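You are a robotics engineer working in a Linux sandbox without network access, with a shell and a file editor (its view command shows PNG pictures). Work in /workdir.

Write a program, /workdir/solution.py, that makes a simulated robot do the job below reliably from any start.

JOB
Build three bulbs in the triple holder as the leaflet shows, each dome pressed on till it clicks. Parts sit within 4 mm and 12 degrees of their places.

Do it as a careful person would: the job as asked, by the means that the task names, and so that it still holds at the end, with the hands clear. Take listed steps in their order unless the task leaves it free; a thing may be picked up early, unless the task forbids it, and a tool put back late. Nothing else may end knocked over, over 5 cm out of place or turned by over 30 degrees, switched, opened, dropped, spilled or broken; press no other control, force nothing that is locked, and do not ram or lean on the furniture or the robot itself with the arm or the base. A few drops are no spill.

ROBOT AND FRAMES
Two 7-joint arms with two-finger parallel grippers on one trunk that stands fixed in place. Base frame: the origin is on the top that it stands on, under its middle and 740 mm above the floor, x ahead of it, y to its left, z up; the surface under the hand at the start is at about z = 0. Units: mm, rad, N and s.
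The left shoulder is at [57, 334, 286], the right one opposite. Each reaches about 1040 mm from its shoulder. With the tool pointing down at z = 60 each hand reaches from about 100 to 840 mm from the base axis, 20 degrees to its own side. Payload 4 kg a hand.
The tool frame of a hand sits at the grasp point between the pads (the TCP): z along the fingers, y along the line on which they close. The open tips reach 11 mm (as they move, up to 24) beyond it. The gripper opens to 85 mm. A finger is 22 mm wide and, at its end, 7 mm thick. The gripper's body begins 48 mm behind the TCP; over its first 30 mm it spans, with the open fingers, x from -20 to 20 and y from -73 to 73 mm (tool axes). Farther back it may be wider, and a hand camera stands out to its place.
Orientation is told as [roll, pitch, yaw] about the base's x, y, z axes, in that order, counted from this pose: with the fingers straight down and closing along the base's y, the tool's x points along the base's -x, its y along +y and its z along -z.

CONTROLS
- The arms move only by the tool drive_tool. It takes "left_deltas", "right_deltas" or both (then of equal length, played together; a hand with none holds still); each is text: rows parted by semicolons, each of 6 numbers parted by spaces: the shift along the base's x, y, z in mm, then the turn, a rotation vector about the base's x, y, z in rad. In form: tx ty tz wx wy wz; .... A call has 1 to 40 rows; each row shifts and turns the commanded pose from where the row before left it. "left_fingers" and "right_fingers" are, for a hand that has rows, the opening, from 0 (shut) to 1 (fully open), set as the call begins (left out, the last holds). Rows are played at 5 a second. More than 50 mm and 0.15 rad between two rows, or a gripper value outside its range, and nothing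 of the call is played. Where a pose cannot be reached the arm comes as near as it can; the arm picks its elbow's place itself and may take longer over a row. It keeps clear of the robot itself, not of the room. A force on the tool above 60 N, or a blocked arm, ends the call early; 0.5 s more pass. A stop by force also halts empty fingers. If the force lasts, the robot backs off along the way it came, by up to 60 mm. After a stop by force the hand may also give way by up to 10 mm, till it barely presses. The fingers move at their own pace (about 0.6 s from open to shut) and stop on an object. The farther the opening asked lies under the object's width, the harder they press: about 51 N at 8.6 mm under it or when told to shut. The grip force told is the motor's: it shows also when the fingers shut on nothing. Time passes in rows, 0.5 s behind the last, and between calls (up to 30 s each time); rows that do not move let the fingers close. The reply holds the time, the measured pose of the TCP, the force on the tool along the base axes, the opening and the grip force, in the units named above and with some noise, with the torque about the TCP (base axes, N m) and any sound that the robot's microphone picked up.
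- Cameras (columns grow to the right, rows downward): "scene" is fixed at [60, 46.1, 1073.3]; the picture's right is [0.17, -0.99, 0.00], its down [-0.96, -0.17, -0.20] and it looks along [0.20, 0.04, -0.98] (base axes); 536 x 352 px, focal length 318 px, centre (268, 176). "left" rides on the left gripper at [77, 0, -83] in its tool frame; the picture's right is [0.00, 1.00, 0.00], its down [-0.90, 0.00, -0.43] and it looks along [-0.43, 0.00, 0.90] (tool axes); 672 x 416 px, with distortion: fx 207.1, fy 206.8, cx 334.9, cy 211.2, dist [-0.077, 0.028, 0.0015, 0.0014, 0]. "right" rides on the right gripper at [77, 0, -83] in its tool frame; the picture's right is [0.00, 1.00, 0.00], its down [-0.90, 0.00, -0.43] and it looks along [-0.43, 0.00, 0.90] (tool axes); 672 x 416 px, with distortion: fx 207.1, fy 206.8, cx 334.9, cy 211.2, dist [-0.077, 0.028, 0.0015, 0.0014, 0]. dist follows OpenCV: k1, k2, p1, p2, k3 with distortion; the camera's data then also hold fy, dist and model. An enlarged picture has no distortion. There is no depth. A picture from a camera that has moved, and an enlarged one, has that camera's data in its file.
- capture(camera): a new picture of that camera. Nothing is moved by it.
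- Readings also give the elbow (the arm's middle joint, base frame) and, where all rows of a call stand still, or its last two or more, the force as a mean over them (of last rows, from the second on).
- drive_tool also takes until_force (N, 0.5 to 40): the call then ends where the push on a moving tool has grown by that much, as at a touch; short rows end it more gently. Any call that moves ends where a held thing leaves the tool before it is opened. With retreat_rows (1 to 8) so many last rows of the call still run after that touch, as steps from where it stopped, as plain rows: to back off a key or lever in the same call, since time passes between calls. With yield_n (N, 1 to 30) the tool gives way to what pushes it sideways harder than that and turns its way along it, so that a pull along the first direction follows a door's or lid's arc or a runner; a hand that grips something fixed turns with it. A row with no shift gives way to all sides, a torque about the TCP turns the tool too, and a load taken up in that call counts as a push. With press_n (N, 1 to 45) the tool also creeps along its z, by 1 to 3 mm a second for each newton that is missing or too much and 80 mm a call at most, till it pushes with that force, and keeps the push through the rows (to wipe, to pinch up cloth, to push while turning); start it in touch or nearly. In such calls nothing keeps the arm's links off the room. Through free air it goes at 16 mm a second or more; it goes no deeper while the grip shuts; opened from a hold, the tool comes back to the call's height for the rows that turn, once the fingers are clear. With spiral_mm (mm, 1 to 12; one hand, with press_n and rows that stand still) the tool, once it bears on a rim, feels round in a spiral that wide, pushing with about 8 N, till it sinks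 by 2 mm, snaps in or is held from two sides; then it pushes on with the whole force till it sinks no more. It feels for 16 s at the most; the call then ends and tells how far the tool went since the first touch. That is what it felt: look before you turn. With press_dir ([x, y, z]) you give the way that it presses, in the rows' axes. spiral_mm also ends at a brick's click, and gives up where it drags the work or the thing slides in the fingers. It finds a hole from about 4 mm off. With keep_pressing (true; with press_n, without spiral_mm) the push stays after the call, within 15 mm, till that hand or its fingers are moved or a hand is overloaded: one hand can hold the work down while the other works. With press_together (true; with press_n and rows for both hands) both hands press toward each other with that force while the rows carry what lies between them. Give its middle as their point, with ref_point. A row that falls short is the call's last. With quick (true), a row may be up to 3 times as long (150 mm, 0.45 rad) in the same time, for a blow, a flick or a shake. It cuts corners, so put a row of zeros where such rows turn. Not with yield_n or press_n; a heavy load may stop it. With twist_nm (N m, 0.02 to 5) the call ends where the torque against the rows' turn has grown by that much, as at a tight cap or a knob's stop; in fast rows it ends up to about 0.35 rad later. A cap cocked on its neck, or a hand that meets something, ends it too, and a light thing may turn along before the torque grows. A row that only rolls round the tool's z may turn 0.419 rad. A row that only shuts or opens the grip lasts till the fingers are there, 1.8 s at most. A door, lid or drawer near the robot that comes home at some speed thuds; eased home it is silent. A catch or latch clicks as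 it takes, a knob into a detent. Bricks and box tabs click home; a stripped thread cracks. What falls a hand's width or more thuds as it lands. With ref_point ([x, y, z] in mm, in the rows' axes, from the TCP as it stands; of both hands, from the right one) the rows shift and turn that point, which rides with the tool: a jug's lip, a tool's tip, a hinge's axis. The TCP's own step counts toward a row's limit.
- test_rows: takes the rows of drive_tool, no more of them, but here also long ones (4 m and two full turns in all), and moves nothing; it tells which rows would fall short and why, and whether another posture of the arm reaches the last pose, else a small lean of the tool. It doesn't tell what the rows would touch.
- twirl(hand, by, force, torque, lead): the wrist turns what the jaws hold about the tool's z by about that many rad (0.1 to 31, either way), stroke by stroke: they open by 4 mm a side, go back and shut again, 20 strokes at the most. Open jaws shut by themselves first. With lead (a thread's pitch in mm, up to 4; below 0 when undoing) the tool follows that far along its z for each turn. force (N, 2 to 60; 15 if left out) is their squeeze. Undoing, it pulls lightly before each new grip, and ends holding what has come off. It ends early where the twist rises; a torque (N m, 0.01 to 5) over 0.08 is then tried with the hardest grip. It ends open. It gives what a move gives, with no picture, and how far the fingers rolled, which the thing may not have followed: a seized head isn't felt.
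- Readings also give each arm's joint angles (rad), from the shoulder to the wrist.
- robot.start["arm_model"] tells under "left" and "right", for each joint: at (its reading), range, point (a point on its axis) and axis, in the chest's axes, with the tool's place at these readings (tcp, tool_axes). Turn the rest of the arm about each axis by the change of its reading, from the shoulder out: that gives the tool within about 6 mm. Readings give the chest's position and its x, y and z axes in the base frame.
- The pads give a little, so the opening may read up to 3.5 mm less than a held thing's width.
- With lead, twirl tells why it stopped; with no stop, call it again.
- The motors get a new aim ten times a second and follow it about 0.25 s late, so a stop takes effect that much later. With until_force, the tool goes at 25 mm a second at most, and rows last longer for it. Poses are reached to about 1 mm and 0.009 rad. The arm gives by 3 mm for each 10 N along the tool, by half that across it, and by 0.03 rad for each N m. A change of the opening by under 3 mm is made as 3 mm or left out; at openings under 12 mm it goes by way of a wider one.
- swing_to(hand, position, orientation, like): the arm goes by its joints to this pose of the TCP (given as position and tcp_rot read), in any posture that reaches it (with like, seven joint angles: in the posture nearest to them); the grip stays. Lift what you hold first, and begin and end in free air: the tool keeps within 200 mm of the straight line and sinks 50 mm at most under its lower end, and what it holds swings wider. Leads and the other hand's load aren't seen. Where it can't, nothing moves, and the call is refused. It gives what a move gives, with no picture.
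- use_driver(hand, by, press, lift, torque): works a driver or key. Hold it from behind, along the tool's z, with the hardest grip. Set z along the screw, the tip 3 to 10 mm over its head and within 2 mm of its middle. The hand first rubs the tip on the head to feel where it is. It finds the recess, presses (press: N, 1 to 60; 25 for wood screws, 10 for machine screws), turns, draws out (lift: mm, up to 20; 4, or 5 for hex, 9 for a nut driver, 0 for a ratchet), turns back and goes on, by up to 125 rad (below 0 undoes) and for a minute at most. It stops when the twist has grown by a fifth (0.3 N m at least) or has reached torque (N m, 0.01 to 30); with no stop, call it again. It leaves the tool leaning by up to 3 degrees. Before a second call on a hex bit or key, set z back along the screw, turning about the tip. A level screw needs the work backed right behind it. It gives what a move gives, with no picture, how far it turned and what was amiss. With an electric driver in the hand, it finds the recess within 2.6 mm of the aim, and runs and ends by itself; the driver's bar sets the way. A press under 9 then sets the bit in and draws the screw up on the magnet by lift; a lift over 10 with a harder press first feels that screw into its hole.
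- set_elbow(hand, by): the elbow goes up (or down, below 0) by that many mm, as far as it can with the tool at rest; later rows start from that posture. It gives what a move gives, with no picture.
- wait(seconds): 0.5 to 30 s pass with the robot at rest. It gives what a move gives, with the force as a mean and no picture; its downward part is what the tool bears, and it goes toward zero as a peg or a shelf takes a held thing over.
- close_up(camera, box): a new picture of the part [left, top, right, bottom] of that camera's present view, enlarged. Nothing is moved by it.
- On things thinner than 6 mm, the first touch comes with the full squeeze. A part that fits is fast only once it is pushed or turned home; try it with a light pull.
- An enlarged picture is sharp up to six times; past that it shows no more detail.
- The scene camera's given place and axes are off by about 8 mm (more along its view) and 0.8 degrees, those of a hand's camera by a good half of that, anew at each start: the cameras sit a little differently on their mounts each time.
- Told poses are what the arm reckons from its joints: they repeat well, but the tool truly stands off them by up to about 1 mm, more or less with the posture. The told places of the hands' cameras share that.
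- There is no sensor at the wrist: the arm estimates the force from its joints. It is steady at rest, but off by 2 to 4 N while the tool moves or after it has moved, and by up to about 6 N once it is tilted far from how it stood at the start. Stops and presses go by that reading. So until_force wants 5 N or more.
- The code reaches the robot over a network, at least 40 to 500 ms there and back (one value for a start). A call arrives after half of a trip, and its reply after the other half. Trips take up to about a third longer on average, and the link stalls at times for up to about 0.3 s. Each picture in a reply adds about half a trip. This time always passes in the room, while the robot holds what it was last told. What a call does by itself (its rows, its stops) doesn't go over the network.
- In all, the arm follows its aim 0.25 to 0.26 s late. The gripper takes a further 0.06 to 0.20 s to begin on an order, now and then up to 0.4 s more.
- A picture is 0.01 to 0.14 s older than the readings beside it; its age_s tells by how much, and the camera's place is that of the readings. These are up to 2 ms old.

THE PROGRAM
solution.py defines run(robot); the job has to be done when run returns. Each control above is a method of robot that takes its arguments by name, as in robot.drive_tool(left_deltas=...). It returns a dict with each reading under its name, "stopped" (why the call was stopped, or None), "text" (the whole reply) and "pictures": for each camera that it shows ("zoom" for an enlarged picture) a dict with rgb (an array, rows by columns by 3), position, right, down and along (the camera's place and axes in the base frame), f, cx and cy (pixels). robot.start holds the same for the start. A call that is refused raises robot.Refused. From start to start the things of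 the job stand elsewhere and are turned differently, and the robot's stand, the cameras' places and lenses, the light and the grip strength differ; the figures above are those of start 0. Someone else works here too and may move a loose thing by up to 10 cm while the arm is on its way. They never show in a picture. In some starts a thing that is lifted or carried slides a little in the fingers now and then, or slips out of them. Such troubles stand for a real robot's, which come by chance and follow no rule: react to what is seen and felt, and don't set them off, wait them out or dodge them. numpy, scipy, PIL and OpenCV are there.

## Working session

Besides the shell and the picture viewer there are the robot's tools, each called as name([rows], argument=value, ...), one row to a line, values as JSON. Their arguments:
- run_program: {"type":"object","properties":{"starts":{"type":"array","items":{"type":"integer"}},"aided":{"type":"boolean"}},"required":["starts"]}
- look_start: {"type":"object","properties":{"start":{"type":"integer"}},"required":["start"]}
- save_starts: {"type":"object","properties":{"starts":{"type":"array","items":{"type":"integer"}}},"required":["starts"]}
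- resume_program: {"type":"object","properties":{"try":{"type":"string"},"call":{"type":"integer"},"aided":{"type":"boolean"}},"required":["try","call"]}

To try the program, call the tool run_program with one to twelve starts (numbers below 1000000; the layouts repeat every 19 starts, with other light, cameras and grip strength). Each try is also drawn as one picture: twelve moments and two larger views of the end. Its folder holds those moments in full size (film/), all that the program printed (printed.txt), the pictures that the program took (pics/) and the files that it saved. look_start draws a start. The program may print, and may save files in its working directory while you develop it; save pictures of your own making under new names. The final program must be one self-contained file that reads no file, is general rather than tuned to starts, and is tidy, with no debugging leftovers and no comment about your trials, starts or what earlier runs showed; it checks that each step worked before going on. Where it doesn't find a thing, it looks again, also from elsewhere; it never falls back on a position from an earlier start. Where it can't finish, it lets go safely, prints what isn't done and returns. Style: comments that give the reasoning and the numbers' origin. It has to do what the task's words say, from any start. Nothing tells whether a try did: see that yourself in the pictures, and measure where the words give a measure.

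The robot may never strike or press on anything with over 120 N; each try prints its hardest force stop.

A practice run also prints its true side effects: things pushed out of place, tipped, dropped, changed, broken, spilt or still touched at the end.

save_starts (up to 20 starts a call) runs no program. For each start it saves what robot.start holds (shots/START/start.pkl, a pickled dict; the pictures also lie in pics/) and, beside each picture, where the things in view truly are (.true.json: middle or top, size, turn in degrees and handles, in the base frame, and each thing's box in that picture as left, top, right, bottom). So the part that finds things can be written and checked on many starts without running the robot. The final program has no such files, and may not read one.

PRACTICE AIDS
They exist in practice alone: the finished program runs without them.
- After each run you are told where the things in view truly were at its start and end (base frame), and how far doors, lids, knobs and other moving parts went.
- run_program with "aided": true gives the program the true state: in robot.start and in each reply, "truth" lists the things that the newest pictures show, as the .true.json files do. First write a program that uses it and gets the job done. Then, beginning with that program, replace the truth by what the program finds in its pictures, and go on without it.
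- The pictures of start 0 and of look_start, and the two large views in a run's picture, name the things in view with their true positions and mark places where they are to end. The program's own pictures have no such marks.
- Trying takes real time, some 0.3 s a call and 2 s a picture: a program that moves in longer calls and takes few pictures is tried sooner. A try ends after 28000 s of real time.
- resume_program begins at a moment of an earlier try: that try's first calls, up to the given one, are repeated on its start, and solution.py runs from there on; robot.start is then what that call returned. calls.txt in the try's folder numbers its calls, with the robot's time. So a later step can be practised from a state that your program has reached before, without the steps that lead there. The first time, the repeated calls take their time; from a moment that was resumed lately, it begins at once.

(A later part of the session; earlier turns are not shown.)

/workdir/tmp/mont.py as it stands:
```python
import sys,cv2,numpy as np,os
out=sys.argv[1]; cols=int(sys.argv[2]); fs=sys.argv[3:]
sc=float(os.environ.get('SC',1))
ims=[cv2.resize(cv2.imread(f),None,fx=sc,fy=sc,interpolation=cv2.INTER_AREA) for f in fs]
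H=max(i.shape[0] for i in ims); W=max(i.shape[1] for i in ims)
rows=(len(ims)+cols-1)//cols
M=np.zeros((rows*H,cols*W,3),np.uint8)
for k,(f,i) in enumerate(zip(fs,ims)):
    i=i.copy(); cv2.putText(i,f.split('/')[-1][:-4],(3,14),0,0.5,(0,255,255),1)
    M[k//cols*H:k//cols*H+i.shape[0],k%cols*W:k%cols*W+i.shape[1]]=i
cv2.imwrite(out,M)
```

run_program(starts=[0,1,2,3,4,5,6,7,8])

```text
start 0: the program ran to its end; ended at 56 s after 31 calls; force stops 0; side effects: none; picture: runs/013_start0/film.png
truly, at the start (base frame, mm): bulb housing middle [440.0, 64.0, 35.0], turned 79.0 degrees; lamp driver middle [440.0, -289.0, 19.0], turned -134.0 degrees; diode plate middle [450.0, -43.0, 8.0], turned -94.0 degrees; bulb housing middle [138.0, 12.0, 35.0], turned -98.0 degrees; lamp driver middle [467.0, -334.0, 19.0], turned -51.0 degrees; diode plate middle [367.0, -245.0, 8.0], turned -12.0 degrees; bulb housing middle [521.0, 177.0, 35.0], turned -133.0 degrees; diode plate middle [438.0, -236.0, 8.0], turned 152.0 degrees; bulb dome middle [406.0, -130.0, 16.0], turned 134.0 degrees; bulb dome middle [428.0, 140.0, 16.0], turned -179.0 degrees; bulb dome middle [439.0, 335.0, 16.0], turned 93.0 degrees; leaflet middle [601.0, -101.0, 133.0], turned -91.0 degrees; housing board middle [260.0, 220.0, 11.0], turned -90.0 degrees; driver board block middle [250.0, -350.0, 9.0], turned -90.0 degrees
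truly, at the end (base frame, mm): bulb housing middle [440.0, 64.0, 35.0], turned 79.0 degrees; lamp driver middle [440.0, -289.0, 19.0], turned -134.0 degrees; diode plate middle [450.0, -43.0, 8.0], turned -94.0 degrees; bulb housing middle [138.0, 12.0, 35.0], turned -98.0 degrees; lamp driver middle [467.0, -334.0, 19.0], turned -51.0 degrees; diode plate middle [367.0, -245.0, 8.0], turned -12.0 degrees; bulb housing middle [521.0, 177.0, 35.0], turned -133.0 degrees; lamp driver middle [185.0, -191.0, 19.0], turned 170.0 degrees; diode plate middle [438.0, -236.0, 8.0], turned 152.0 degrees; bulb dome middle [406.0, -130.0, 16.0], turned 134.0 degrees; bulb dome middle [428.0, 140.0, 16.0], turned -179.0 degrees; bulb dome middle [439.0, 335.0, 16.0], turned 93.0 degrees; housing board middle [260.0, 220.0, 11.0], turned -90.0 degrees; driver board block middle [250.0, -350.0, 9.0], turned -90.0 degrees
outline [[696.0, 552.0], [240.0, 548.0], [236.0, 28.0], [292.0, -648.0], [340.0, -696.0], [748.0, -688.0], [740.0, 524.0]]
right 1.6 [497.8, -217.7, 410.4] [-0.267, 0.476, -0.956, 1.091, 0.389, 1.747, 2.581] [239.2, -387.8, 662.1] False
right 3.2 [359.3, -249.6, 409.5] [-0.757, 0.023, -1.025, 1.52, 0.021, 1.607, 2.873] [57.1, -339.1, 707.0] False
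left 4.4 [470.8, 271.5, 409.7] [-0.553, 0.436, -1.162, 1.225, 0.403, 1.717, 2.632] [202.1, 428.1, 670.0] False
left 6.0 [359.8, 249.3, 410.8] [-1.021, 0.072, -1.347, 1.511, 0.07, 1.613, 2.819] [63.9, 356.0, 705.9] False
left 14.9 [359.6, 249.4, 410.3] [-0.143, 0.003, -0.401, 1.527, 0.003, 1.613, 0.002] [58.1, 335.9, 707.1]
right 23.9 [359.4, -249.8, 410.6] [-0.372, 0.01, -0.628, 1.518, 0.003, 1.616, 0.009] [57.9, -336.0, 706.8]
(430, -480) 0.24 29.9 [363.6, -441.7, 336.2] [0.005, 0.002, 2.609] [-0.642, 0.045, -0.304, 1.723, 0.019, 1.375, -0.197] [70.0, -345.1, 705.9] cpu 0.1
(200, -560) 0.15 32.9 [162.5, -493.5, 337.1] [0.0, 0.0, 2.096] [-0.948, -0.286, 0.047, 1.995, 0.014, 1.433, -0.054] [-14.1, -237.0, 689.9] cpu 0.1
(430, -180) 0.24 36.7 [362.8, -216.8, 337.3] [-0.003, 0.0, -2.616] [-0.316, 0.068, -0.709, 1.709, 0.042, 1.381, 0.126] [81.0, -344.0, 706.1] cpu 0.1
(190, -130) 0.26 39.1 [122.4, -169.6, 336.5] [0.001, 0.005, -2.614] [-0.204, -0.579, -0.642, 2.012, -0.333, 1.604, 0.159] [-170.0, -289.1, 635.9] cpu 0.1
(190, 130) 0.24 49.2 [123.7, 168.3, 337.7] [-0.002, 0.003, 2.62] [0.115, -0.461, -0.572, 2.007, -0.241, 1.527, -0.106] [-128.1, 358.1, 661.1] cpu 0.2
(430, 130) 0.28 52.4 [352.1, 130.8, 337.9] [0.002, -0.002, 3.138] [-0.01, 0.155, -0.703, 1.63, 0.099, 1.393, -0.702] [121.0, 337.1, 702.1] cpu 0.1
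(330, 430) 0.19 55.8 [264.2, 391.1, 337.0] [0.0, 0.0, -2.613] [-0.501, -0.232, -0.15, 1.955, -0.035, 1.417, -0.169] [-28.0, 288.0, 695.0] cpu 0.1
outline [[736.0, 528.0], [696.0, 552.0], [-80.0, 528.0], [-100.0, 400.0], [-88.0, -708.0], [748.0, -688.0]]

start 1: the program ran to its end; ended at 56 s after 31 calls; force stops 0; side effects: none; picture: runs/013_start1/film.png
truly, at the start (base frame, mm): bulb housing middle [400.0, 0.0, 35.0], turned -109.0 degrees; lamp driver middle [501.0, -496.0, 19.0], turned -33.0 degrees; diode plate middle [391.0, -251.0, 8.0], turned 105.0 degrees; bulb housing middle [52.0, 132.0, 35.0], turned 32.0 degrees; lamp driver middle [345.0, -398.0, 19.0], turned 173.0 degrees; diode plate middle [395.0, -336.0, 8.0], turned 154.0 degrees; bulb housing middle [165.0, -236.0, 35.0], turned -46.0 degrees; lamp driver middle [334.0, -546.0, 19.0], turned 46.0 degrees; bulb dome middle [426.0, -106.0, 16.0], turned 19.0 degrees; bulb dome middle [202.0, -118.0, 16.0], turned 94.0 degrees; bulb dome middle [489.0, 58.0, 16.0], turned -146.0 degrees; leaflet middle [611.0, -235.0, 133.0], turned -96.0 degrees; driver board block middle [250.0, -500.0, 9.0], turned -90.0 degrees; housing board middle [260.0, 70.0, 11.0], turned -90.0 degrees
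truly, at the end (base frame, mm): bulb housing middle [400.0, 0.0, 35.0], turned -109.0 degrees; lamp driver middle [501.0, -496.0, 19.0], turned -33.0 degrees; diode plate middle [391.0, -251.0, 8.0], turned 105.0 degrees; bulb housing middle [52.0, 132.0, 35.0], turned 32.0 degrees; lamp driver middle [345.0, -398.0, 19.0], turned 173.0 degrees; diode plate middle [395.0, -336.0, 8.0], turned 154.0 degrees; bulb housing middle [165.0, -236.0, 35.0], turned -46.0 degrees; lamp driver middle [334.0, -546.0, 19.0], turned 46.0 degrees; diode plate middle [131.0, -651.0, 8.0], turned 38.0 degrees; bulb dome middle [426.0, -106.0, 16.0], turned 19.0 degrees; bulb dome middle [202.0, -118.0, 16.0], turned 94.0 degrees; bulb dome middle [489.0, 58.0, 16.0], turned -146.0 degrees; driver board block middle [250.0, -500.0, 9.0], turned -90.0 degrees
outline [[736.0, 392.0], [312.0, 388.0], [192.0, -160.0], [212.0, -776.0], [284.0, -840.0], [744.0, -832.0]]
left 1.4 [537.6, 73.4, 410.1] [0.312, 0.649, -0.522, 0.665, 0.319, 1.876, 2.498] [302.2, 258.0, 622.9] False
left 3.8 [360.0, 250.4, 409.9] [-0.257, 0.002, -0.506, 1.527, -0.002, 1.609, 2.889] [56.0, 335.1, 706.9] False
right 5.3 [411.0, -355.1, 410.2] [-2.25, -0.606, -1.264, 1.41, -0.604, 1.873, -2.299] [206.2, -134.0, 628.0] False
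right 7.0 [359.5, -250.1, 409.6] [-1.827, -0.654, -1.061, 1.518, -0.599, 1.913, -2.498] [118.3, -76.0, 616.2] False
left 16.2 [359.5, 250.3, 410.3] [-0.199, 0.003, -0.45, 1.525, -0.002, 1.614, 0.016] [58.0, 336.1, 707.0]
right 24.4 [359.7, -250.2, 409.8] [0.028, -0.003, -0.225, 1.534, -0.002, 1.611, 0.009] [56.9, -336.0, 706.8]
(430, -480) 0.24 29.3 [362.5, -441.3, 337.1] [-0.002, -0.003, 2.616] [-0.276, 0.033, 0.087, 1.73, -0.005, 1.384, -0.162] [72.2, -339.1, 706.1] cpu 0.1
(200, -560) 0.14 32.0 [161.7, -493.1, 337.2] [0.0, 0.0, 2.094] [-0.51, -0.323, 0.333, 2.004, 0.105, 1.445, -0.236] [-57.0, -271.1, 686.2] cpu 0.1
(430, -180) 0.24 36.3 [363.8, -217.9, 337.4] [0.005, 0.0, -2.616] [0.077, 0.045, -0.291, 1.717, 0.019, 1.381, 0.154] [78.0, -334.2, 706.1] cpu 0.1
(190, -130) 0.26 39.5 [122.2, -169.2, 336.1] [0.005, 0.002, -2.618] [0.192, -0.443, -0.546, 2.012, -0.22, 1.513, -0.159] [-118.8, -371.1, 664.8] cpu 0.1
(190, 130) 0.24 49.1 [123.8, 168.8, 337.8] [-0.005, 0.002, 2.623] [0.047, -0.478, -0.597, 2.004, -0.257, 1.543, -0.065] [-136.0, 346.0, 658.0] cpu 0.1
(430, 130) 0.28 52.0 [353.5, 130.7, 336.8] [0.002, -0.011, 3.142] [-0.075, 0.18, -0.789, 1.621, 0.122, 1.401, -0.728] [130.0, 342.1, 700.8] cpu 0.1
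(330, 430) 0.19 55.1 [262.2, 391.1, 337.1] [0.009, 0.002, -2.623] [-0.595, -0.243, -0.204, 1.958, -0.058, 1.417, -0.112] [-28.0, 277.1, 694.0] cpu 0.1
outline [[736.0, 392.0], [-96.0, 392.0], [-84.0, -836.0], [744.0, -832.0]]

start 2: the program ran to its end; ended at 64 s after 31 calls; force stops 0; side effects: none; picture: runs/013_start2/film.png
truly, at the start (base frame, mm): bulb housing middle [310.0, 2.0, 35.0], turned -120.0 degrees; lamp driver middle [395.0, -189.0, 19.0], turned 12.0 degrees; diode plate middle [454.0, -289.0, 8.0], turned -146.0 degrees; bulb housing middle [177.0, 21.0, 35.0], turned 93.0 degrees; lamp driver middle [145.0, -254.0, 19.0], turned 145.0 degrees; diode plate middle [515.0, -414.0, 8.0], turned -128.0 degrees; bulb housing middle [452.0, 129.0, 35.0], turned 21.0 degrees; lamp driver middle [212.0, -200.0, 19.0], turned -28.0 degrees; diode plate middle [483.0, -513.0, 8.0], turned 96.0 degrees; bulb dome middle [140.0, -139.0, 16.0], turned 12.0 degrees; bulb dome middle [399.0, -60.0, 16.0], turned 37.0 degrees; bulb dome middle [357.0, 179.0, 16.0], turned -132.0 degrees; leaflet middle [609.0, -116.0, 133.0], turned -90.0 degrees; housing board middle [260.0, 120.0, 11.0], turned -90.0 degrees; driver board block middle [250.0, -450.0, 9.0], turned -90.0 degrees
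truly, at the end (base frame, mm): bulb housing middle [310.0, 2.0, 35.0], turned -120.0 degrees; lamp driver middle [395.0, -189.0, 19.0], turned 12.0 degrees; diode plate middle [454.0, -289.0, 8.0], turned -146.0 degrees; bulb housing middle [177.0, 21.0, 35.0], turned 93.0 degrees; lamp driver middle [145.0, -254.0, 19.0], turned 145.0 degrees; diode plate middle [515.0, -414.0, 8.0], turned -128.0 degrees; bulb housing middle [452.0, 129.0, 35.0], turned 21.0 degrees; lamp driver middle [212.0, -200.0, 19.0], turned -28.0 degrees; diode plate middle [483.0, -513.0, 8.0], turned 96.0 degrees; bulb dome middle [140.0, -139.0, 16.0], turned 12.0 degrees; bulb dome middle [399.0, -60.0, 16.0], turned 37.0 degrees; bulb dome middle [357.0, 179.0, 16.0], turned -132.0 degrees; housing board middle [260.0, 120.0, 11.0], turned -90.0 degrees; driver board block middle [250.0, -450.0, 9.0], turned -90.0 degrees
outline [[756.0, -812.0], [740.0, 440.0], [136.0, 436.0], [140.0, -324.0], [268.0, -688.0], [420.0, -816.0]]
left 1.5 [366.4, 86.6, 409.5] [0.424, 0.201, -0.316, 1.314, 0.061, 1.634, 2.409] [137.1, 301.0, 699.1] False
left 3.5 [359.0, 249.9, 409.8] [0.117, -0.007, -0.136, 1.538, -0.003, 1.611, 2.887] [57.0, 336.0, 706.9] False
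right 5.6 [459.1, -290.7, 410.0] [-0.705, 0.592, -1.566, 1.267, 0.616, 1.817, 2.454] [227.0, -488.2, 639.0] False
right 7.3 [358.8, -249.8, 410.5] [-0.949, 0.45, -1.827, 1.517, 0.447, 1.728, 2.311] [152.0, -482.0, 667.1] False
left 16.6 [359.2, 249.9, 409.4] [0.106, -0.007, -0.145, 1.538, -0.003, 1.611, 0.012] [57.0, 336.0, 706.9]
right 24.3 [359.0, -249.5, 409.8] [0.038, -0.005, -0.22, 1.534, 0.0, 1.611, 0.009] [57.0, -336.2, 707.0]
(430, -480) 0.24 31.4 [363.0, -441.9, 336.9] [-0.002, 0.002, 2.609] [-0.269, 0.03, 0.094, 1.731, -0.005, 1.377, -0.169] [71.9, -339.1, 705.9] cpu 0.1
(200, -560) 0.15 34.6 [161.5, -492.9, 337.1] [0.0, -0.004, 2.094] [-0.503, -0.321, 0.34, 2.002, 0.105, 1.447, -0.234] [-57.1, -272.1, 686.0] cpu 0.1
(430, -180) 0.24 39.1 [363.7, -218.5, 337.1] [0.0, -0.004, -2.608] [0.08, 0.047, -0.281, 1.716, 0.012, 1.384, 0.171] [77.9, -334.1, 706.0] cpu 0.1
(190, -130) 0.26 42.9 [189.3, -207.2, 336.9] [0.007, 0.002, -1.572] [0.276, -0.346, -0.293, 2.011, -0.096, 1.456, 1.026] [-77.0, -375.0, 680.9] cpu 0.1
(190, 130) 0.24 55.0 [123.7, 168.5, 336.9] [0.0, 0.0, 2.615] [0.368, -0.398, -0.466, 2.011, -0.175, 1.491, -0.262] [-91.9, 394.9, 672.9] cpu 0.2
(430, 130) 0.28 59.2 [352.4, 131.3, 337.0] [-0.002, 0.003, -3.138] [0.22, 0.127, -0.431, 1.639, 0.058, 1.386, -0.661] [111.1, 325.0, 703.8] cpu 0.1
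(330, 430) 0.19 63.5 [264.2, 390.2, 336.5] [0.003, -0.005, -2.618] [-0.187, -0.234, 0.082, 1.962, 0.014, 1.417, -0.258] [-36.1, 317.0, 695.1] cpu 0.1
outline [[740.0, 440.0], [652.0, 468.0], [360.0, 468.0], [-32.0, 428.0], [-100.0, 396.0], [-88.0, -800.0], [756.0, -812.0], [764.0, 408.0]]

start 3: the program ran to its end; ended at 61 s after 31 calls; force stops 0; side effects: none; picture: runs/013_start3/film.png
truly, at the start (base frame, mm): bulb housing middle [322.0, 115.0, 35.0], turned -149.0 degrees; lamp driver middle [362.0, -178.0, 19.0], turned 25.0 degrees; diode plate middle [289.0, -551.0, 8.0], turned -122.0 degrees; bulb housing middle [301.0, -17.0, 35.0], turned -121.0 degrees; lamp driver middle [175.0, -168.0, 19.0], turned 163.0 degrees; diode plate middle [368.0, -380.0, 8.0], turned 11.0 degrees; bulb housing middle [90.0, -130.0, 35.0], turned -99.0 degrees; lamp driver middle [389.0, -513.0, 19.0], turned 178.0 degrees; diode plate middle [130.0, -639.0, 8.0], turned 142.0 degrees; bulb dome middle [379.0, 225.0, 16.0], turned -44.0 degrees; bulb dome middle [289.0, 244.0, 16.0], turned 108.0 degrees; bulb dome middle [68.0, 100.0, 16.0], turned -35.0 degrees; leaflet middle [538.0, -178.0, 133.0], turned -92.0 degrees; housing board middle [210.0, 70.0, 11.0], turned -90.0 degrees
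truly, at the end (base frame, mm): bulb housing middle [322.0, 115.0, 35.0], turned -149.0 degrees; lamp driver middle [362.0, -178.0, 19.0], turned 25.0 degrees; diode plate middle [289.0, -551.0, 8.0], turned -122.0 degrees; bulb housing middle [301.0, -17.0, 35.0], turned -121.0 degrees; lamp driver middle [175.0, -168.0, 19.0], turned 163.0 degrees; diode plate middle [368.0, -380.0, 8.0], turned 11.0 degrees; bulb housing middle [90.0, -130.0, 35.0], turned -99.0 degrees; lamp driver middle [389.0, -513.0, 19.0], turned 178.0 degrees; diode plate middle [130.0, -639.0, 8.0], turned 142.0 degrees; bulb dome middle [379.0, 225.0, 16.0], turned -44.0 degrees; bulb dome middle [289.0, 244.0, 16.0], turned 108.0 degrees; bulb dome middle [68.0, 100.0, 16.0], turned -35.0 degrees; driver board block middle [200.0, -500.0, 9.0], turned -90.0 degrees
outline [[692.0, -828.0], [692.0, 400.0], [216.0, 388.0], [188.0, 248.0], [172.0, -120.0], [196.0, -692.0], [360.0, -832.0]]
left 1.9 [424.9, 173.2, 410.1] [-0.075, 0.257, -0.66, 1.286, 0.157, 1.649, 2.588] [162.0, 344.2, 694.1] False
left 3.3 [359.1, 249.3, 409.8] [-0.325, 0.003, -0.579, 1.527, 0.0, 1.609, 2.89] [56.1, 336.0, 707.0] False
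right 4.8 [412.5, -203.1, 410.5] [-0.522, 0.349, -1.269, 1.346, 0.335, 1.679, 2.452] [175.0, -407.8, 683.0] False
right 6.3 [359.4, -249.6, 409.5] [-1.094, 0.105, -1.466, 1.517, 0.105, 1.609, 2.779] [67.0, -368.0, 705.1] False
left 15.6 [359.7, 249.7, 409.3] [-0.25, 0.007, -0.51, 1.525, 0.005, 1.613, 0.003] [58.0, 336.0, 707.0]
right 24.6 [359.7, -249.2, 410.0] [-0.265, 0.007, -0.522, 1.524, 0.002, 1.613, 0.007] [58.1, -336.0, 707.0]
(430, -480) 0.24 30.3 [363.0, -441.7, 336.7] [0.0, -0.002, 2.618] [-0.546, 0.042, -0.197, 1.723, 0.007, 1.381, -0.176] [71.0, -343.1, 705.9] cpu 0.1
(200, -560) 0.14 33.2 [161.5, -492.3, 338.1] [-0.003, 0.003, 2.089] [-0.841, -0.298, 0.122, 1.998, 0.033, 1.436, -0.099] [-26.0, -242.0, 688.1] cpu 0.1
(430, -180) 0.24 38.4 [363.0, -220.4, 336.7] [0.0, 0.001, -2.618] [-0.206, 0.056, -0.578, 1.717, 0.031, 1.377, 0.147] [77.9, -339.9, 706.0] cpu 0.1
(190, -130) 0.26 42.0 [189.5, -206.6, 336.4] [0.011, -0.004, -1.562] [-0.037, -0.386, -0.468, 2.007, -0.166, 1.475, 1.192] [-101.0, -330.0, 674.9] cpu 0.1
(190, 130) 0.24 53.0 [122.8, 168.7, 336.3] [0.0, -0.002, 2.621] [-0.003, -0.494, -0.609, 2.011, -0.274, 1.55, -0.021] [-143.1, 336.1, 654.9] cpu 0.1
(430, 130) 0.28 56.3 [354.1, 130.3, 336.4] [0.0, -0.002, 3.14] [-0.131, 0.194, -0.871, 1.623, 0.148, 1.398, -0.756] [134.1, 347.9, 700.1] cpu 0.1
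(330, 430) 0.19 60.0 [262.8, 391.0, 337.5] [0.005, 0.002, -2.616] [-0.668, -0.244, -0.26, 1.955, -0.068, 1.421, -0.099] [-24.9, 269.9, 694.0] cpu 0.1
outline [[676.0, -844.0], [708.0, -772.0], [692.0, 400.0], [-136.0, 384.0], [-144.0, -848.0]]

start 4: the program ran to its end; ended at 57 s after 31 calls; force stops 0; side effects: none; picture: runs/013_start4/film.png
truly, at the start (base frame, mm): bulb housing middle [86.0, 131.0, 35.0], turned -51.0 degrees; lamp driver middle [168.0, -272.0, 19.0], turned 132.0 degrees; diode plate middle [449.0, -274.0, 8.0], turned -143.0 degrees; bulb housing middle [195.0, 20.0, 35.0], turned -34.0 degrees; lamp driver middle [356.0, -514.0, 19.0], turned -44.0 degrees; diode plate middle [414.0, -185.0, 8.0], turned 20.0 degrees; bulb housing middle [196.0, -120.0, 35.0], turned -46.0 degrees; lamp driver middle [429.0, -398.0, 19.0], turned 135.0 degrees; diode plate middle [416.0, -485.0, 8.0], turned 124.0 degrees; bulb dome middle [358.0, 250.0, 16.0], turned -24.0 degrees; bulb dome middle [423.0, 111.0, 16.0], turned -117.0 degrees; bulb dome middle [415.0, -74.0, 16.0], turned -19.0 degrees; leaflet middle [606.0, -87.0, 133.0], turned -89.0 degrees; housing board middle [260.0, 120.0, 11.0], turned -90.0 degrees
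truly, at the end (base frame, mm): bulb housing middle [86.0, 131.0, 35.0], turned -51.0 degrees; lamp driver middle [168.0, -272.0, 19.0], turned 132.0 degrees; diode plate middle [449.0, -274.0, 8.0], turned -143.0 degrees; bulb housing middle [195.0, 20.0, 35.0], turned -34.0 degrees; lamp driver middle [356.0, -514.0, 19.0], turned -44.0 degrees; diode plate middle [414.0, -185.0, 8.0], turned 20.0 degrees; bulb housing middle [196.0, -120.0, 35.0], turned -46.0 degrees; lamp driver middle [429.0, -398.0, 19.0], turned 135.0 degrees; diode plate middle [416.0, -485.0, 8.0], turned 124.0 degrees; bulb dome middle [358.0, 250.0, 16.0], turned -24.0 degrees; bulb dome middle [423.0, 111.0, 16.0], turned -117.0 degrees; bulb dome middle [415.0, -74.0, 16.0], turned -19.0 degrees; housing board middle [260.0, 120.0, 11.0], turned -90.0 degrees; driver board block middle [250.0, -450.0, 9.0], turned -90.0 degrees
outline [[188.0, 432.0], [188.0, -76.0], [276.0, -572.0], [556.0, -788.0], [740.0, -784.0], [744.0, 444.0]]
right 1.6 [448.3, -101.2, 410.7] [0.206, 0.382, -0.539, 1.103, 0.192, 1.703, 2.452] [211.9, -304.9, 676.9] False
right 3.4 [359.0, -249.5, 409.2] [-0.188, 0.002, -0.44, 1.531, -0.003, 1.609, 2.885] [57.0, -335.1, 706.9] False
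left 4.7 [415.6, 197.2, 410.2] [-0.201, 0.215, -0.724, 1.342, 0.143, 1.634, 2.639] [143.0, 354.0, 698.0] False
left 5.9 [359.3, 249.4, 410.0] [-0.4, 0.005, -0.654, 1.525, 0.003, 1.607, 2.887] [56.1, 335.9, 707.0] False
left 15.0 [359.2, 249.8, 409.8] [-0.314, 0.003, -0.571, 1.527, 0.003, 1.609, 0.005] [56.1, 334.8, 707.0]
right 24.1 [359.2, -249.9, 410.0] [-0.147, 0.0, -0.396, 1.531, -0.005, 1.611, 0.014] [57.1, -335.0, 707.1]
(430, -480) 0.24 29.6 [363.4, -442.2, 336.9] [0.0, -0.004, 2.611] [-0.435, 0.04, -0.08, 1.723, 0.002, 1.382, -0.176] [73.1, -342.0, 706.0] cpu 0.1
(200, -560) 0.15 32.7 [162.8, -492.6, 337.6] [0.007, 0.0, 2.098] [-0.674, -0.302, 0.218, 1.998, 0.072, 1.44, -0.169] [-39.9, -257.1, 688.0] cpu 0.1
(430, -180) 0.24 37.1 [362.3, -219.0, 336.9] [0.0, 0.002, -2.618] [-0.089, 0.047, -0.457, 1.719, 0.023, 1.377, 0.152] [76.9, -338.0, 705.9] cpu 0.1
(190, -130) 0.26 41.0 [190.4, -206.8, 337.8] [-0.002, 0.0, -1.573] [0.068, -0.358, -0.408, 2.002, -0.141, 1.473, 1.129] [-89.1, -346.0, 679.0] cpu 0.1
(190, 130) 0.24 51.2 [122.9, 168.8, 338.0] [-0.001, -0.002, 2.616] [-0.042, -0.508, -0.618, 2.005, -0.284, 1.564, 0.014] [-147.9, 328.0, 652.0] cpu 0.2
(430, 130) 0.28 53.7 [354.2, 129.9, 337.1] [0.002, 0.0, -3.141] [-0.197, 0.209, -0.96, 1.621, 0.173, 1.401, -0.782] [139.0, 354.0, 698.1] cpu 0.1
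(330, 430) 0.19 56.6 [262.0, 391.9, 337.1] [0.0, -0.002, -2.618] [-0.744, -0.246, -0.316, 1.953, -0.077, 1.424, -0.075] [-21.0, 263.9, 693.1] cpu 0.1
outline [[740.0, -784.0], [744.0, 444.0], [-16.0, 444.0], [-76.0, 408.0], [-96.0, 312.0], [-92.0, -792.0]]

start 5: the program ran to its end; ended at 59 s after 31 calls; force stops 0; side effects: none; picture: runs/013_start5/film.png
truly, at the start (base frame, mm): bulb housing middle [482.0, 253.0, 35.0], turned 3.0 degrees; lamp driver middle [416.0, -355.0, 19.0], turned -82.0 degrees; diode plate middle [399.0, -116.0, 8.0], turned 102.0 degrees; bulb housing middle [232.0, -5.0, 35.0], turned 10.0 degrees; lamp driver middle [354.0, -468.0, 19.0], turned -12.0 degrees; diode plate middle [323.0, -307.0, 8.0], turned 160.0 degrees; bulb housing middle [130.0, -51.0, 35.0], turned 160.0 degrees; diode plate middle [108.0, -216.0, 8.0], turned -58.0 degrees; bulb dome middle [456.0, -195.0, 16.0], turned 84.0 degrees; bulb dome middle [445.0, -34.0, 16.0], turned -171.0 degrees; bulb dome middle [430.0, 421.0, 16.0], turned 86.0 degrees; leaflet middle [611.0, -189.0, 133.0], turned -92.0 degrees; housing board middle [260.0, 220.0, 11.0], turned -90.0 degrees; driver board block middle [250.0, -350.0, 9.0], turned -90.0 degrees
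truly, at the end (base frame, mm): bulb housing middle [482.0, 253.0, 35.0], turned 3.0 degrees; lamp driver middle [416.0, -355.0, 19.0], turned -82.0 degrees; diode plate middle [399.0, -116.0, 8.0], turned 102.0 degrees; bulb housing middle [232.0, -5.0, 35.0], turned 10.0 degrees; lamp driver middle [354.0, -468.0, 19.0], turned -12.0 degrees; diode plate middle [323.0, -307.0, 8.0], turned 160.0 degrees; bulb housing middle [130.0, -51.0, 35.0], turned 160.0 degrees; lamp driver middle [111.0, -398.0, 19.0], turned -18.0 degrees; diode plate middle [108.0, -216.0, 8.0], turned -58.0 degrees; bulb dome middle [456.0, -195.0, 16.0], turned 84.0 degrees; bulb dome middle [445.0, -34.0, 16.0], turned -171.0 degrees; bulb dome middle [430.0, 421.0, 16.0], turned 86.0 degrees; housing board middle [260.0, 220.0, 11.0], turned -90.0 degrees; driver board block middle [250.0, -350.0, 9.0], turned -90.0 degrees
outline [[748.0, 560.0], [204.0, 552.0], [192.0, -4.0], [236.0, -524.0], [276.0, -584.0], [400.0, -684.0], [748.0, -680.0]]
right 2.0 [431.0, -160.3, 410.5] [-0.086, 0.302, -0.749, 1.248, 0.206, 1.667, 2.522] [180.0, -347.1, 689.2] False
right 3.5 [358.9, -251.0, 409.4] [-0.415, 0.005, -0.663, 1.529, 0.002, 1.607, 2.892] [54.9, -335.1, 706.9] False
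left 5.0 [413.2, 202.1, 410.4] [-0.152, 0.194, -0.632, 1.351, 0.115, 1.634, 2.681] [135.0, 348.0, 699.1] False
left 6.3 [359.0, 249.8, 409.1] [-0.309, 0.003, -0.564, 1.529, 0.002, 1.607, 2.889] [56.0, 334.8, 706.9] False
left 15.5 [359.5, 249.7, 409.6] [-0.241, 0.007, -0.501, 1.525, 0.005, 1.614, 0.002] [57.9, 335.9, 707.0]
right 24.7 [359.5, -250.1, 409.5] [-0.328, 0.009, -0.586, 1.524, 0.005, 1.614, 0.009] [58.0, -336.1, 706.8]
(430, -480) 0.24 31.2 [362.9, -442.5, 337.6] [0.002, 0.004, 2.611] [-0.606, 0.042, -0.26, 1.721, 0.014, 1.379, -0.188] [70.2, -344.1, 706.0] cpu 0.1
(200, -560) 0.15 34.0 [161.0, -492.2, 336.9] [-0.007, 0.0, 2.101] [-0.904, -0.295, 0.086, 2.0, 0.017, 1.435, -0.058] [-20.1, -237.9, 689.2] cpu 0.1
(430, -180) 0.24 38.1 [364.3, -217.9, 336.6] [0.004, -0.002, -2.62] [-0.255, 0.068, -0.646, 1.709, 0.045, 1.381, 0.122] [83.0, -342.9, 706.0] cpu 0.1
(190, -130) 0.26 41.3 [123.2, -168.4, 337.1] [0.003, 0.002, -2.621] [-0.175, -0.559, -0.646, 2.007, -0.323, 1.595, 0.115] [-164.0, -296.6, 640.0] cpu 0.1
(190, 130) 0.24 51.4 [122.9, 168.4, 338.3] [-0.003, -0.002, 2.62] [0.017, -0.487, -0.606, 2.002, -0.267, 1.552, -0.04] [-140.0, 340.0, 656.0] cpu 0.1
(430, 130) 0.28 54.9 [352.9, 130.8, 337.3] [0.003, 0.002, 3.141] [-0.115, 0.176, -0.838, 1.628, 0.131, 1.393, -0.737] [128.0, 345.1, 701.0] cpu 0.1
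(330, 430) 0.19 58.6 [264.0, 391.0, 336.9] [0.002, 0.002, -2.619] [-0.637, -0.239, -0.244, 1.955, -0.059, 1.417, -0.113] [-25.0, 274.1, 694.0] cpu 0.1
outline [[748.0, 560.0], [-88.0, 532.0], [-108.0, -696.0], [736.0, -700.0]]

start 6: the program ran to its end; ended at 56 s after 31 calls; force stops 0; side effects: none; picture: runs/013_start6/film.png
truly, at the start (base frame, mm): bulb housing middle [299.0, 410.0, 35.0], turned -126.0 degrees; lamp driver middle [400.0, -300.0, 19.0], turned 17.0 degrees; diode plate middle [315.0, -526.0, 8.0], turned -169.0 degrees; bulb housing middle [47.0, 150.0, 35.0], turned -128.0 degrees; lamp driver middle [410.0, -226.0, 19.0], turned 5.0 degrees; diode plate middle [196.0, -166.0, 8.0], turned 41.0 degrees; bulb housing middle [164.0, 102.0, 35.0], turned -73.0 degrees; lamp driver middle [344.0, -393.0, 19.0], turned 14.0 degrees; diode plate middle [331.0, -264.0, 8.0], turned 117.0 degrees; bulb dome middle [111.0, -117.0, 16.0], turned -27.0 degrees; bulb dome middle [374.0, 183.0, 16.0], turned 17.0 degrees; bulb dome middle [406.0, -19.0, 16.0], turned 112.0 degrees; leaflet middle [588.0, -141.0, 133.0], turned -90.0 degrees; housing board middle [263.0, 271.0, 11.0], turned -95.0 degrees; tray middle [370.0, 850.0, 14.0], turned -90.0 degrees
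truly, at the end (base frame, mm): bulb housing middle [299.0, 410.0, 35.0], turned -126.0 degrees; lamp driver middle [400.0, -300.0, 19.0], turned 17.0 degrees; diode plate middle [315.0, -526.0, 8.0], turned -169.0 degrees; bulb housing middle [47.0, 150.0, 35.0], turned -128.0 degrees; lamp driver middle [410.0, -226.0, 19.0], turned 5.0 degrees; diode plate middle [196.0, -166.0, 8.0], turned 41.0 degrees; bulb housing middle [164.0, 102.0, 35.0], turned -73.0 degrees; lamp driver middle [344.0, -393.0, 19.0], turned 14.0 degrees; diode plate middle [331.0, -264.0, 8.0], turned 117.0 degrees; bulb dome middle [111.0, -117.0, 16.0], turned -27.0 degrees; bulb dome middle [374.0, 183.0, 16.0], turned 17.0 degrees; bulb dome middle [406.0, -19.0, 16.0], turned 112.0 degrees; housing board middle [263.0, 271.0, 11.0], turned -95.0 degrees; driver board block middle [250.0, -350.0, 9.0], turned -90.0 degrees
outline [[760.0, 564.0], [296.0, 556.0], [216.0, 540.0], [172.0, 452.0], [152.0, 264.0], [172.0, -424.0], [516.0, -688.0], [756.0, -688.0]]
right 1.5 [376.3, 13.7, 410.2] [0.81, 0.379, -0.023, 1.056, 0.009, 1.705, 2.311] [171.1, -221.0, 676.8] False
right 4.4 [360.3, -249.1, 410.0] [0.396, -0.012, 0.136, 1.541, 0.002, 1.613, 2.882] [58.0, -337.1, 707.0] False
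left 6.0 [427.7, 506.7, 409.9] [0.019, 0.243, 0.646, 1.29, -0.145, 1.655, -2.543] [165.1, 334.9, 693.1] False
left 10.0 [359.0, 249.4, 409.5] [1.482, 0.578, 2.096, 1.569, -0.511, 1.848, -2.602] [95.9, 98.0, 635.1] False
left 18.2 [359.8, 249.8, 410.0] [0.476, -0.012, 0.218, 1.541, 0.002, 1.616, -0.002] [59.1, 336.9, 707.0]
right 28.0 [359.8, -250.2, 409.8] [0.344, -0.012, 0.086, 1.543, 0.003, 1.609, 0.003] [57.0, -337.1, 707.2]
(430, -480) 0.24 33.7 [363.2, -441.5, 336.5] [-0.003, 0.002, 2.616] [0.016, 0.024, 0.389, 1.74, -0.012, 1.377, -0.152] [72.9, -335.9, 706.0] cpu 0.1
(200, -560) 0.14 35.7 [160.6, -491.6, 337.8] [-0.004, -0.003, 2.097] [-0.283, -0.361, 0.468, 2.007, 0.157, 1.463, -0.337] [-82.0, -295.0, 681.2] cpu 0.1
(430, -180) 0.24 39.2 [364.3, -219.5, 336.3] [0.002, 0.0, -2.62] [0.258, 0.038, -0.091, 1.726, 0.005, 1.375, 0.171] [77.2, -330.9, 706.0] cpu 0.1
(190, -130) 0.26 41.8 [122.7, -168.7, 337.4] [0.003, 0.002, -2.621] [0.417, -0.393, -0.447, 2.011, -0.164, 1.489, -0.3] [-87.0, -402.0, 672.9] cpu 0.1
(190, 130) 0.24 51.0 [123.3, 169.4, 337.9] [0.002, 0.002, 2.616] [0.761, -0.353, -0.255, 2.016, -0.087, 1.466, -0.468] [-42.1, 435.0, 679.9] cpu 0.2
(430, 130) 0.28 53.2 [353.2, 130.1, 336.6] [-0.002, -0.007, 3.142] [0.543, 0.117, -0.058, 1.639, 0.005, 1.393, -0.599] [103.9, 309.9, 704.0] cpu 0.1
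(330, 430) 0.19 55.7 [263.0, 391.4, 338.4] [0.0, 0.0, -2.616] [0.227, -0.272, 0.374, 1.969, 0.099, 1.428, -0.407] [-46.8, 361.1, 692.0] cpu 0.1
outline [[760.0, 564.0], [-100.0, 544.0], [-108.0, -700.0], [532.0, -708.0], [756.0, -688.0]]

start 7: the program ran to its end; ended at 52 s after 31 calls; force stops 0; side effects: none; picture: runs/013_start7/film.png
truly, at the start (base frame, mm): bulb housing middle [352.0, 222.0, 35.0], turned 172.0 degrees; lamp driver middle [390.0, -178.0, 19.0], turned 48.0 degrees; diode plate middle [161.0, -212.0, 8.0], turned -27.0 degrees; bulb housing middle [425.0, -116.0, 35.0], turned 94.0 degrees; lamp driver middle [155.0, -92.0, 19.0], turned -45.0 degrees; diode plate middle [359.0, -340.0, 8.0], turned 0.0 degrees; bulb housing middle [159.0, -22.0, 35.0], turned -126.0 degrees; lamp driver middle [311.0, -426.0, 19.0], turned -110.0 degrees; diode plate middle [435.0, -310.0, 8.0], turned 2.0 degrees; bulb dome middle [388.0, 391.0, 16.0], turned -104.0 degrees; bulb dome middle [171.0, 101.0, 16.0], turned -132.0 degrees; bulb dome middle [346.0, 65.0, 16.0], turned -176.0 degrees; leaflet middle [627.0, -51.0, 133.0], turned -89.0 degrees; housing board middle [260.0, 170.0, 11.0], turned -90.0 degrees
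truly, at the end (base frame, mm): bulb housing middle [352.0, 222.0, 35.0], turned 172.0 degrees; lamp driver middle [390.0, -178.0, 19.0], turned 48.0 degrees; diode plate middle [161.0, -212.0, 8.0], turned -27.0 degrees; bulb housing middle [425.0, -116.0, 35.0], turned 94.0 degrees; lamp driver middle [155.0, -92.0, 19.0], turned -45.0 degrees; diode plate middle [359.0, -340.0, 8.0], turned 0.0 degrees; bulb housing middle [159.0, -22.0, 35.0], turned -126.0 degrees; lamp driver middle [311.0, -426.0, 19.0], turned -110.0 degrees; diode plate middle [435.0, -310.0, 8.0], turned 2.0 degrees; bulb dome middle [388.0, 391.0, 16.0], turned -104.0 degrees; bulb dome middle [171.0, 101.0, 16.0], turned -132.0 degrees; bulb dome middle [346.0, 65.0, 16.0], turned -176.0 degrees; housing board middle [260.0, 170.0, 11.0], turned -90.0 degrees; driver board block middle [250.0, -400.0, 9.0], turned -90.0 degrees
outline [[752.0, 484.0], [300.0, 492.0], [228.0, 364.0], [204.0, 76.0], [228.0, -608.0], [384.0, -740.0], [752.0, -744.0]]
right 1.3 [443.8, -119.8, 409.6] [0.183, 0.34, -0.494, 1.157, 0.159, 1.681, 2.506] [196.0, -311.0, 683.0] False
right 3.0 [359.6, -250.0, 410.7] [-0.143, 0.0, -0.394, 1.527, -0.002, 1.613, 2.889] [56.9, -334.9, 706.9] False
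left 4.4 [515.4, 324.3, 410.5] [-0.559, 0.541, -1.138, 1.079, 0.501, 1.784, 2.742] [234.9, 449.9, 650.0] False
left 5.9 [360.0, 250.0, 409.3] [-1.054, 0.079, -1.393, 1.517, 0.084, 1.607, 2.808] [64.0, 358.9, 705.9] False
left 14.7 [359.7, 249.5, 409.5] [-0.368, 0.012, -0.628, 1.522, 0.005, 1.614, 0.007] [58.8, 336.9, 706.9]
right 23.7 [359.4, -250.0, 409.9] [-0.11, 0.002, -0.361, 1.529, -0.003, 1.613, 0.016] [58.0, -336.0, 707.0]
(430, -480) 0.24 28.7 [363.6, -442.5, 336.8] [0.0, 0.002, 2.614] [-0.401, 0.037, -0.047, 1.726, 0.003, 1.377, -0.173] [71.9, -340.8, 706.1] cpu 0.1
(200, -560) 0.15 31.0 [161.3, -492.3, 336.9] [0.001, 0.002, 2.091] [-0.642, -0.311, 0.246, 2.004, 0.077, 1.44, -0.183] [-44.9, -257.9, 686.9] cpu 0.1
(430, -180) 0.24 34.5 [362.5, -218.1, 337.4] [0.007, -0.002, -2.614] [-0.059, 0.051, -0.436, 1.716, 0.028, 1.382, 0.145] [78.0, -337.0, 705.9] cpu 0.1
(190, -130) 0.26 36.9 [123.1, -168.3, 336.0] [-0.003, 0.003, -2.62] [0.049, -0.482, -0.588, 2.012, -0.264, 1.536, -0.052] [-137.0, -345.9, 657.0] cpu 0.1
(190, 130) 0.24 46.1 [122.7, 169.2, 337.9] [0.002, -0.002, 2.618] [-0.086, -0.524, -0.623, 2.005, -0.298, 1.576, 0.051] [-152.9, 318.2, 648.1] cpu 0.2
(430, 130) 0.28 49.0 [353.0, 129.4, 337.9] [0.002, 0.0, -3.138] [-0.237, 0.222, -1.025, 1.621, 0.192, 1.405, -0.812] [143.0, 359.0, 696.9] cpu 0.1
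(330, 430) 0.19 52.3 [264.8, 391.5, 336.3] [-0.003, -0.002, -2.623] [-0.763, -0.239, -0.34, 1.95, -0.077, 1.421, -0.077] [-18.0, 263.9, 694.2] cpu 0.2
outline [[752.0, 484.0], [584.0, 504.0], [-32.0, 496.0], [-100.0, 396.0], [-104.0, 328.0], [-100.0, -764.0], [752.0, -744.0]]

start 8: the program ran to its end; ended at 67 s after 31 calls; force stops 0; side effects: none; picture: runs/013_start8/film.png
truly, at the start (base frame, mm): bulb housing middle [383.0, 158.0, 35.0], turned 59.0 degrees; diode plate middle [396.0, -325.0, 8.0], turned -152.0 degrees; bulb housing middle [445.0, 284.0, 35.0], turned -93.0 degrees; lamp driver middle [353.0, -249.0, 19.0], turned 119.0 degrees; diode plate middle [390.0, -447.0, 8.0], turned 30.0 degrees; bulb housing middle [139.0, -4.0, 35.0], turned -158.0 degrees; lamp driver middle [316.0, -409.0, 19.0], turned -47.0 degrees; diode plate middle [137.0, -248.0, 8.0], turned 70.0 degrees; bulb dome middle [68.0, 165.0, 16.0], turned -110.0 degrees; bulb dome middle [422.0, -214.0, 16.0], turned -139.0 degrees; bulb dome middle [537.0, 74.0, 16.0], turned 100.0 degrees; leaflet middle [593.0, -264.0, 133.0], turned -87.0 degrees; housing board middle [224.0, 62.0, 11.0], turned -114.0 degrees
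truly, at the end (base frame, mm): bulb housing middle [383.0, 158.0, 35.0], turned 59.0 degrees; lamp driver middle [86.0, -419.0, 19.0], turned -176.0 degrees; diode plate middle [396.0, -325.0, 8.0], turned -152.0 degrees; bulb housing middle [445.0, 284.0, 35.0], turned -93.0 degrees; lamp driver middle [353.0, -249.0, 19.0], turned 119.0 degrees; diode plate middle [390.0, -447.0, 8.0], turned 30.0 degrees; bulb housing middle [139.0, -4.0, 35.0], turned -158.0 degrees; lamp driver middle [316.0, -409.0, 19.0], turned -47.0 degrees; diode plate middle [137.0, -248.0, 8.0], turned 70.0 degrees; bulb dome middle [68.0, 165.0, 16.0], turned -110.0 degrees; bulb dome middle [422.0, -214.0, 16.0], turned -139.0 degrees; bulb dome middle [537.0, 74.0, 16.0], turned 100.0 degrees; driver board block middle [250.0, -450.0, 9.0], turned -90.0 degrees
outline [[216.0, 440.0], [216.0, 156.0], [272.0, -468.0], [508.0, -656.0], [732.0, -796.0], [752.0, 460.0], [424.0, 464.0]]
right 2.1 [455.3, -63.7, 410.9] [0.349, 0.436, -0.443, 1.007, 0.185, 1.728, 2.414] [226.8, -276.0, 667.9] False
right 4.3 [359.0, -249.9, 409.3] [-0.089, -0.005, -0.339, 1.536, -0.003, 1.606, 2.889] [54.9, -334.9, 707.2] False
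left 5.5 [462.5, 421.9, 410.3] [0.072, 0.241, 0.414, 1.264, -0.096, 1.655, -2.817] [163.0, 328.1, 693.9] False
left 8.9 [360.0, 249.3, 409.9] [1.772, 0.284, 1.944, 1.567, -0.264, 1.674, -2.983] [49.0, 205.9, 687.9] False
left 18.9 [359.6, 250.0, 410.0] [0.63, -0.021, 0.367, 1.55, 0.007, 1.613, -0.002] [58.0, 339.0, 707.1]
right 28.3 [359.1, -250.1, 409.8] [-0.066, -0.003, -0.316, 1.534, -0.005, 1.609, 0.016] [56.1, -335.0, 707.1]
(430, -480) 0.24 34.5 [363.2, -442.5, 336.8] [-0.003, -0.007, 2.613] [-0.363, 0.04, 0.0, 1.723, -0.003, 1.386, -0.166] [74.0, -340.9, 706.0] cpu 0.1
(200, -560) 0.14 37.7 [161.7, -491.9, 336.6] [0.007, 0.005, 2.1] [-0.593, -0.318, 0.269, 2.007, 0.093, 1.438, -0.204] [-51.1, -261.9, 686.1] cpu 0.1
(430, -180) 0.24 42.3 [363.2, -218.9, 336.7] [0.002, -0.002, -2.623] [0.002, 0.047, -0.363, 1.717, 0.019, 1.381, 0.15] [78.0, -336.2, 705.9] cpu 0.1
(190, -130) 0.26 46.0 [123.4, -169.4, 337.1] [-0.002, 0.003, -2.618] [0.099, -0.468, -0.569, 2.012, -0.248, 1.529, -0.086] [-130.9, -354.9, 659.9] cpu 0.1
(190, 130) 0.24 58.1 [123.6, 168.7, 337.7] [0.0, -0.002, 2.62] [0.911, -0.339, -0.166, 2.016, -0.058, 1.461, -0.541] [-22.0, 445.0, 682.2] cpu 0.2
(430, 130) 0.28 61.6 [354.4, 130.4, 336.9] [0.003, 0.0, -3.139] [0.663, 0.108, 0.084, 1.648, -0.012, 1.384, -0.579] [100.0, 306.0, 703.8] cpu 0.1
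(330, 430) 0.19 65.8 [263.8, 390.2, 337.1] [-0.003, -0.005, -2.629] [0.391, -0.288, 0.48, 1.97, 0.133, 1.435, -0.461] [-46.1, 380.0, 690.2] cpu 0.1
outline [[748.0, 464.0], [-32.0, 436.0], [-88.0, 404.0], [-100.0, -808.0], [684.0, -812.0], [732.0, -796.0]]
```

```bash
cd /workdir && ls runs/012_start15 && cat runs/012_start15/calls.txt | cut -c1-150 | head -12; python3 tmp/mont.py tmp/a.png 3 $(ls runs/012_start15/pics/0*_{left,right}.png | grep -v /000_ | sort); SC=0.8 python3 tmp/mont.py tmp/a.png 3 $(ls runs/012_start15/pics/0*_{left,right}.png | grep -v /000_ | sort) runs/012_start9/pics/02[0-5]_{left,right}.png 2>/dev/null; ls runs/012_start9/pics
```

```text
calls.txt
film
film.png
pics
printed.txt
solution.py
start_left.pkl
start_right.pkl
sv0.pkl
sv1.pkl
sv2.pkl
sv3.pkl
sv4.pkl
sv5.pkl
sv6.pkl
1 1.1 s drive_tool
2 3.6 s drive_tool
3 5.8 s drive_tool
4 9.8 s drive_tool
5 18.8 s swing_to
6 28.1 s swing_to
7 28.2 s test_rows
8 30.9 s drive_tool
9 31.1 s test_rows
10 33.2 s drive_tool
11 33.2 s capture
12 33.5 s test_rows
000_left.json
000_left.png
000_right.json
000_right.png
000_scene.json
000_scene.png
014_right.json
014_right.png
018_right.json
018_right.png
021_right.json
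021_right.png
025_right.json
025_right.png
031_left.json
031_left.png
034_left.json
034_left.png
038_left.json
038_left.png
```

```bash
cd /workdir && sed -i '1a def print(*a): open("log.txt","a").write(" ".join(map(str,a))+"\\n")' dev/p1.py && cat src/a_geom.py src/b_view.py src/d_room.py src/e_arm.py dev/p1.py > solution.py && python3 -c "import solution"
```

```text
(no output)
```

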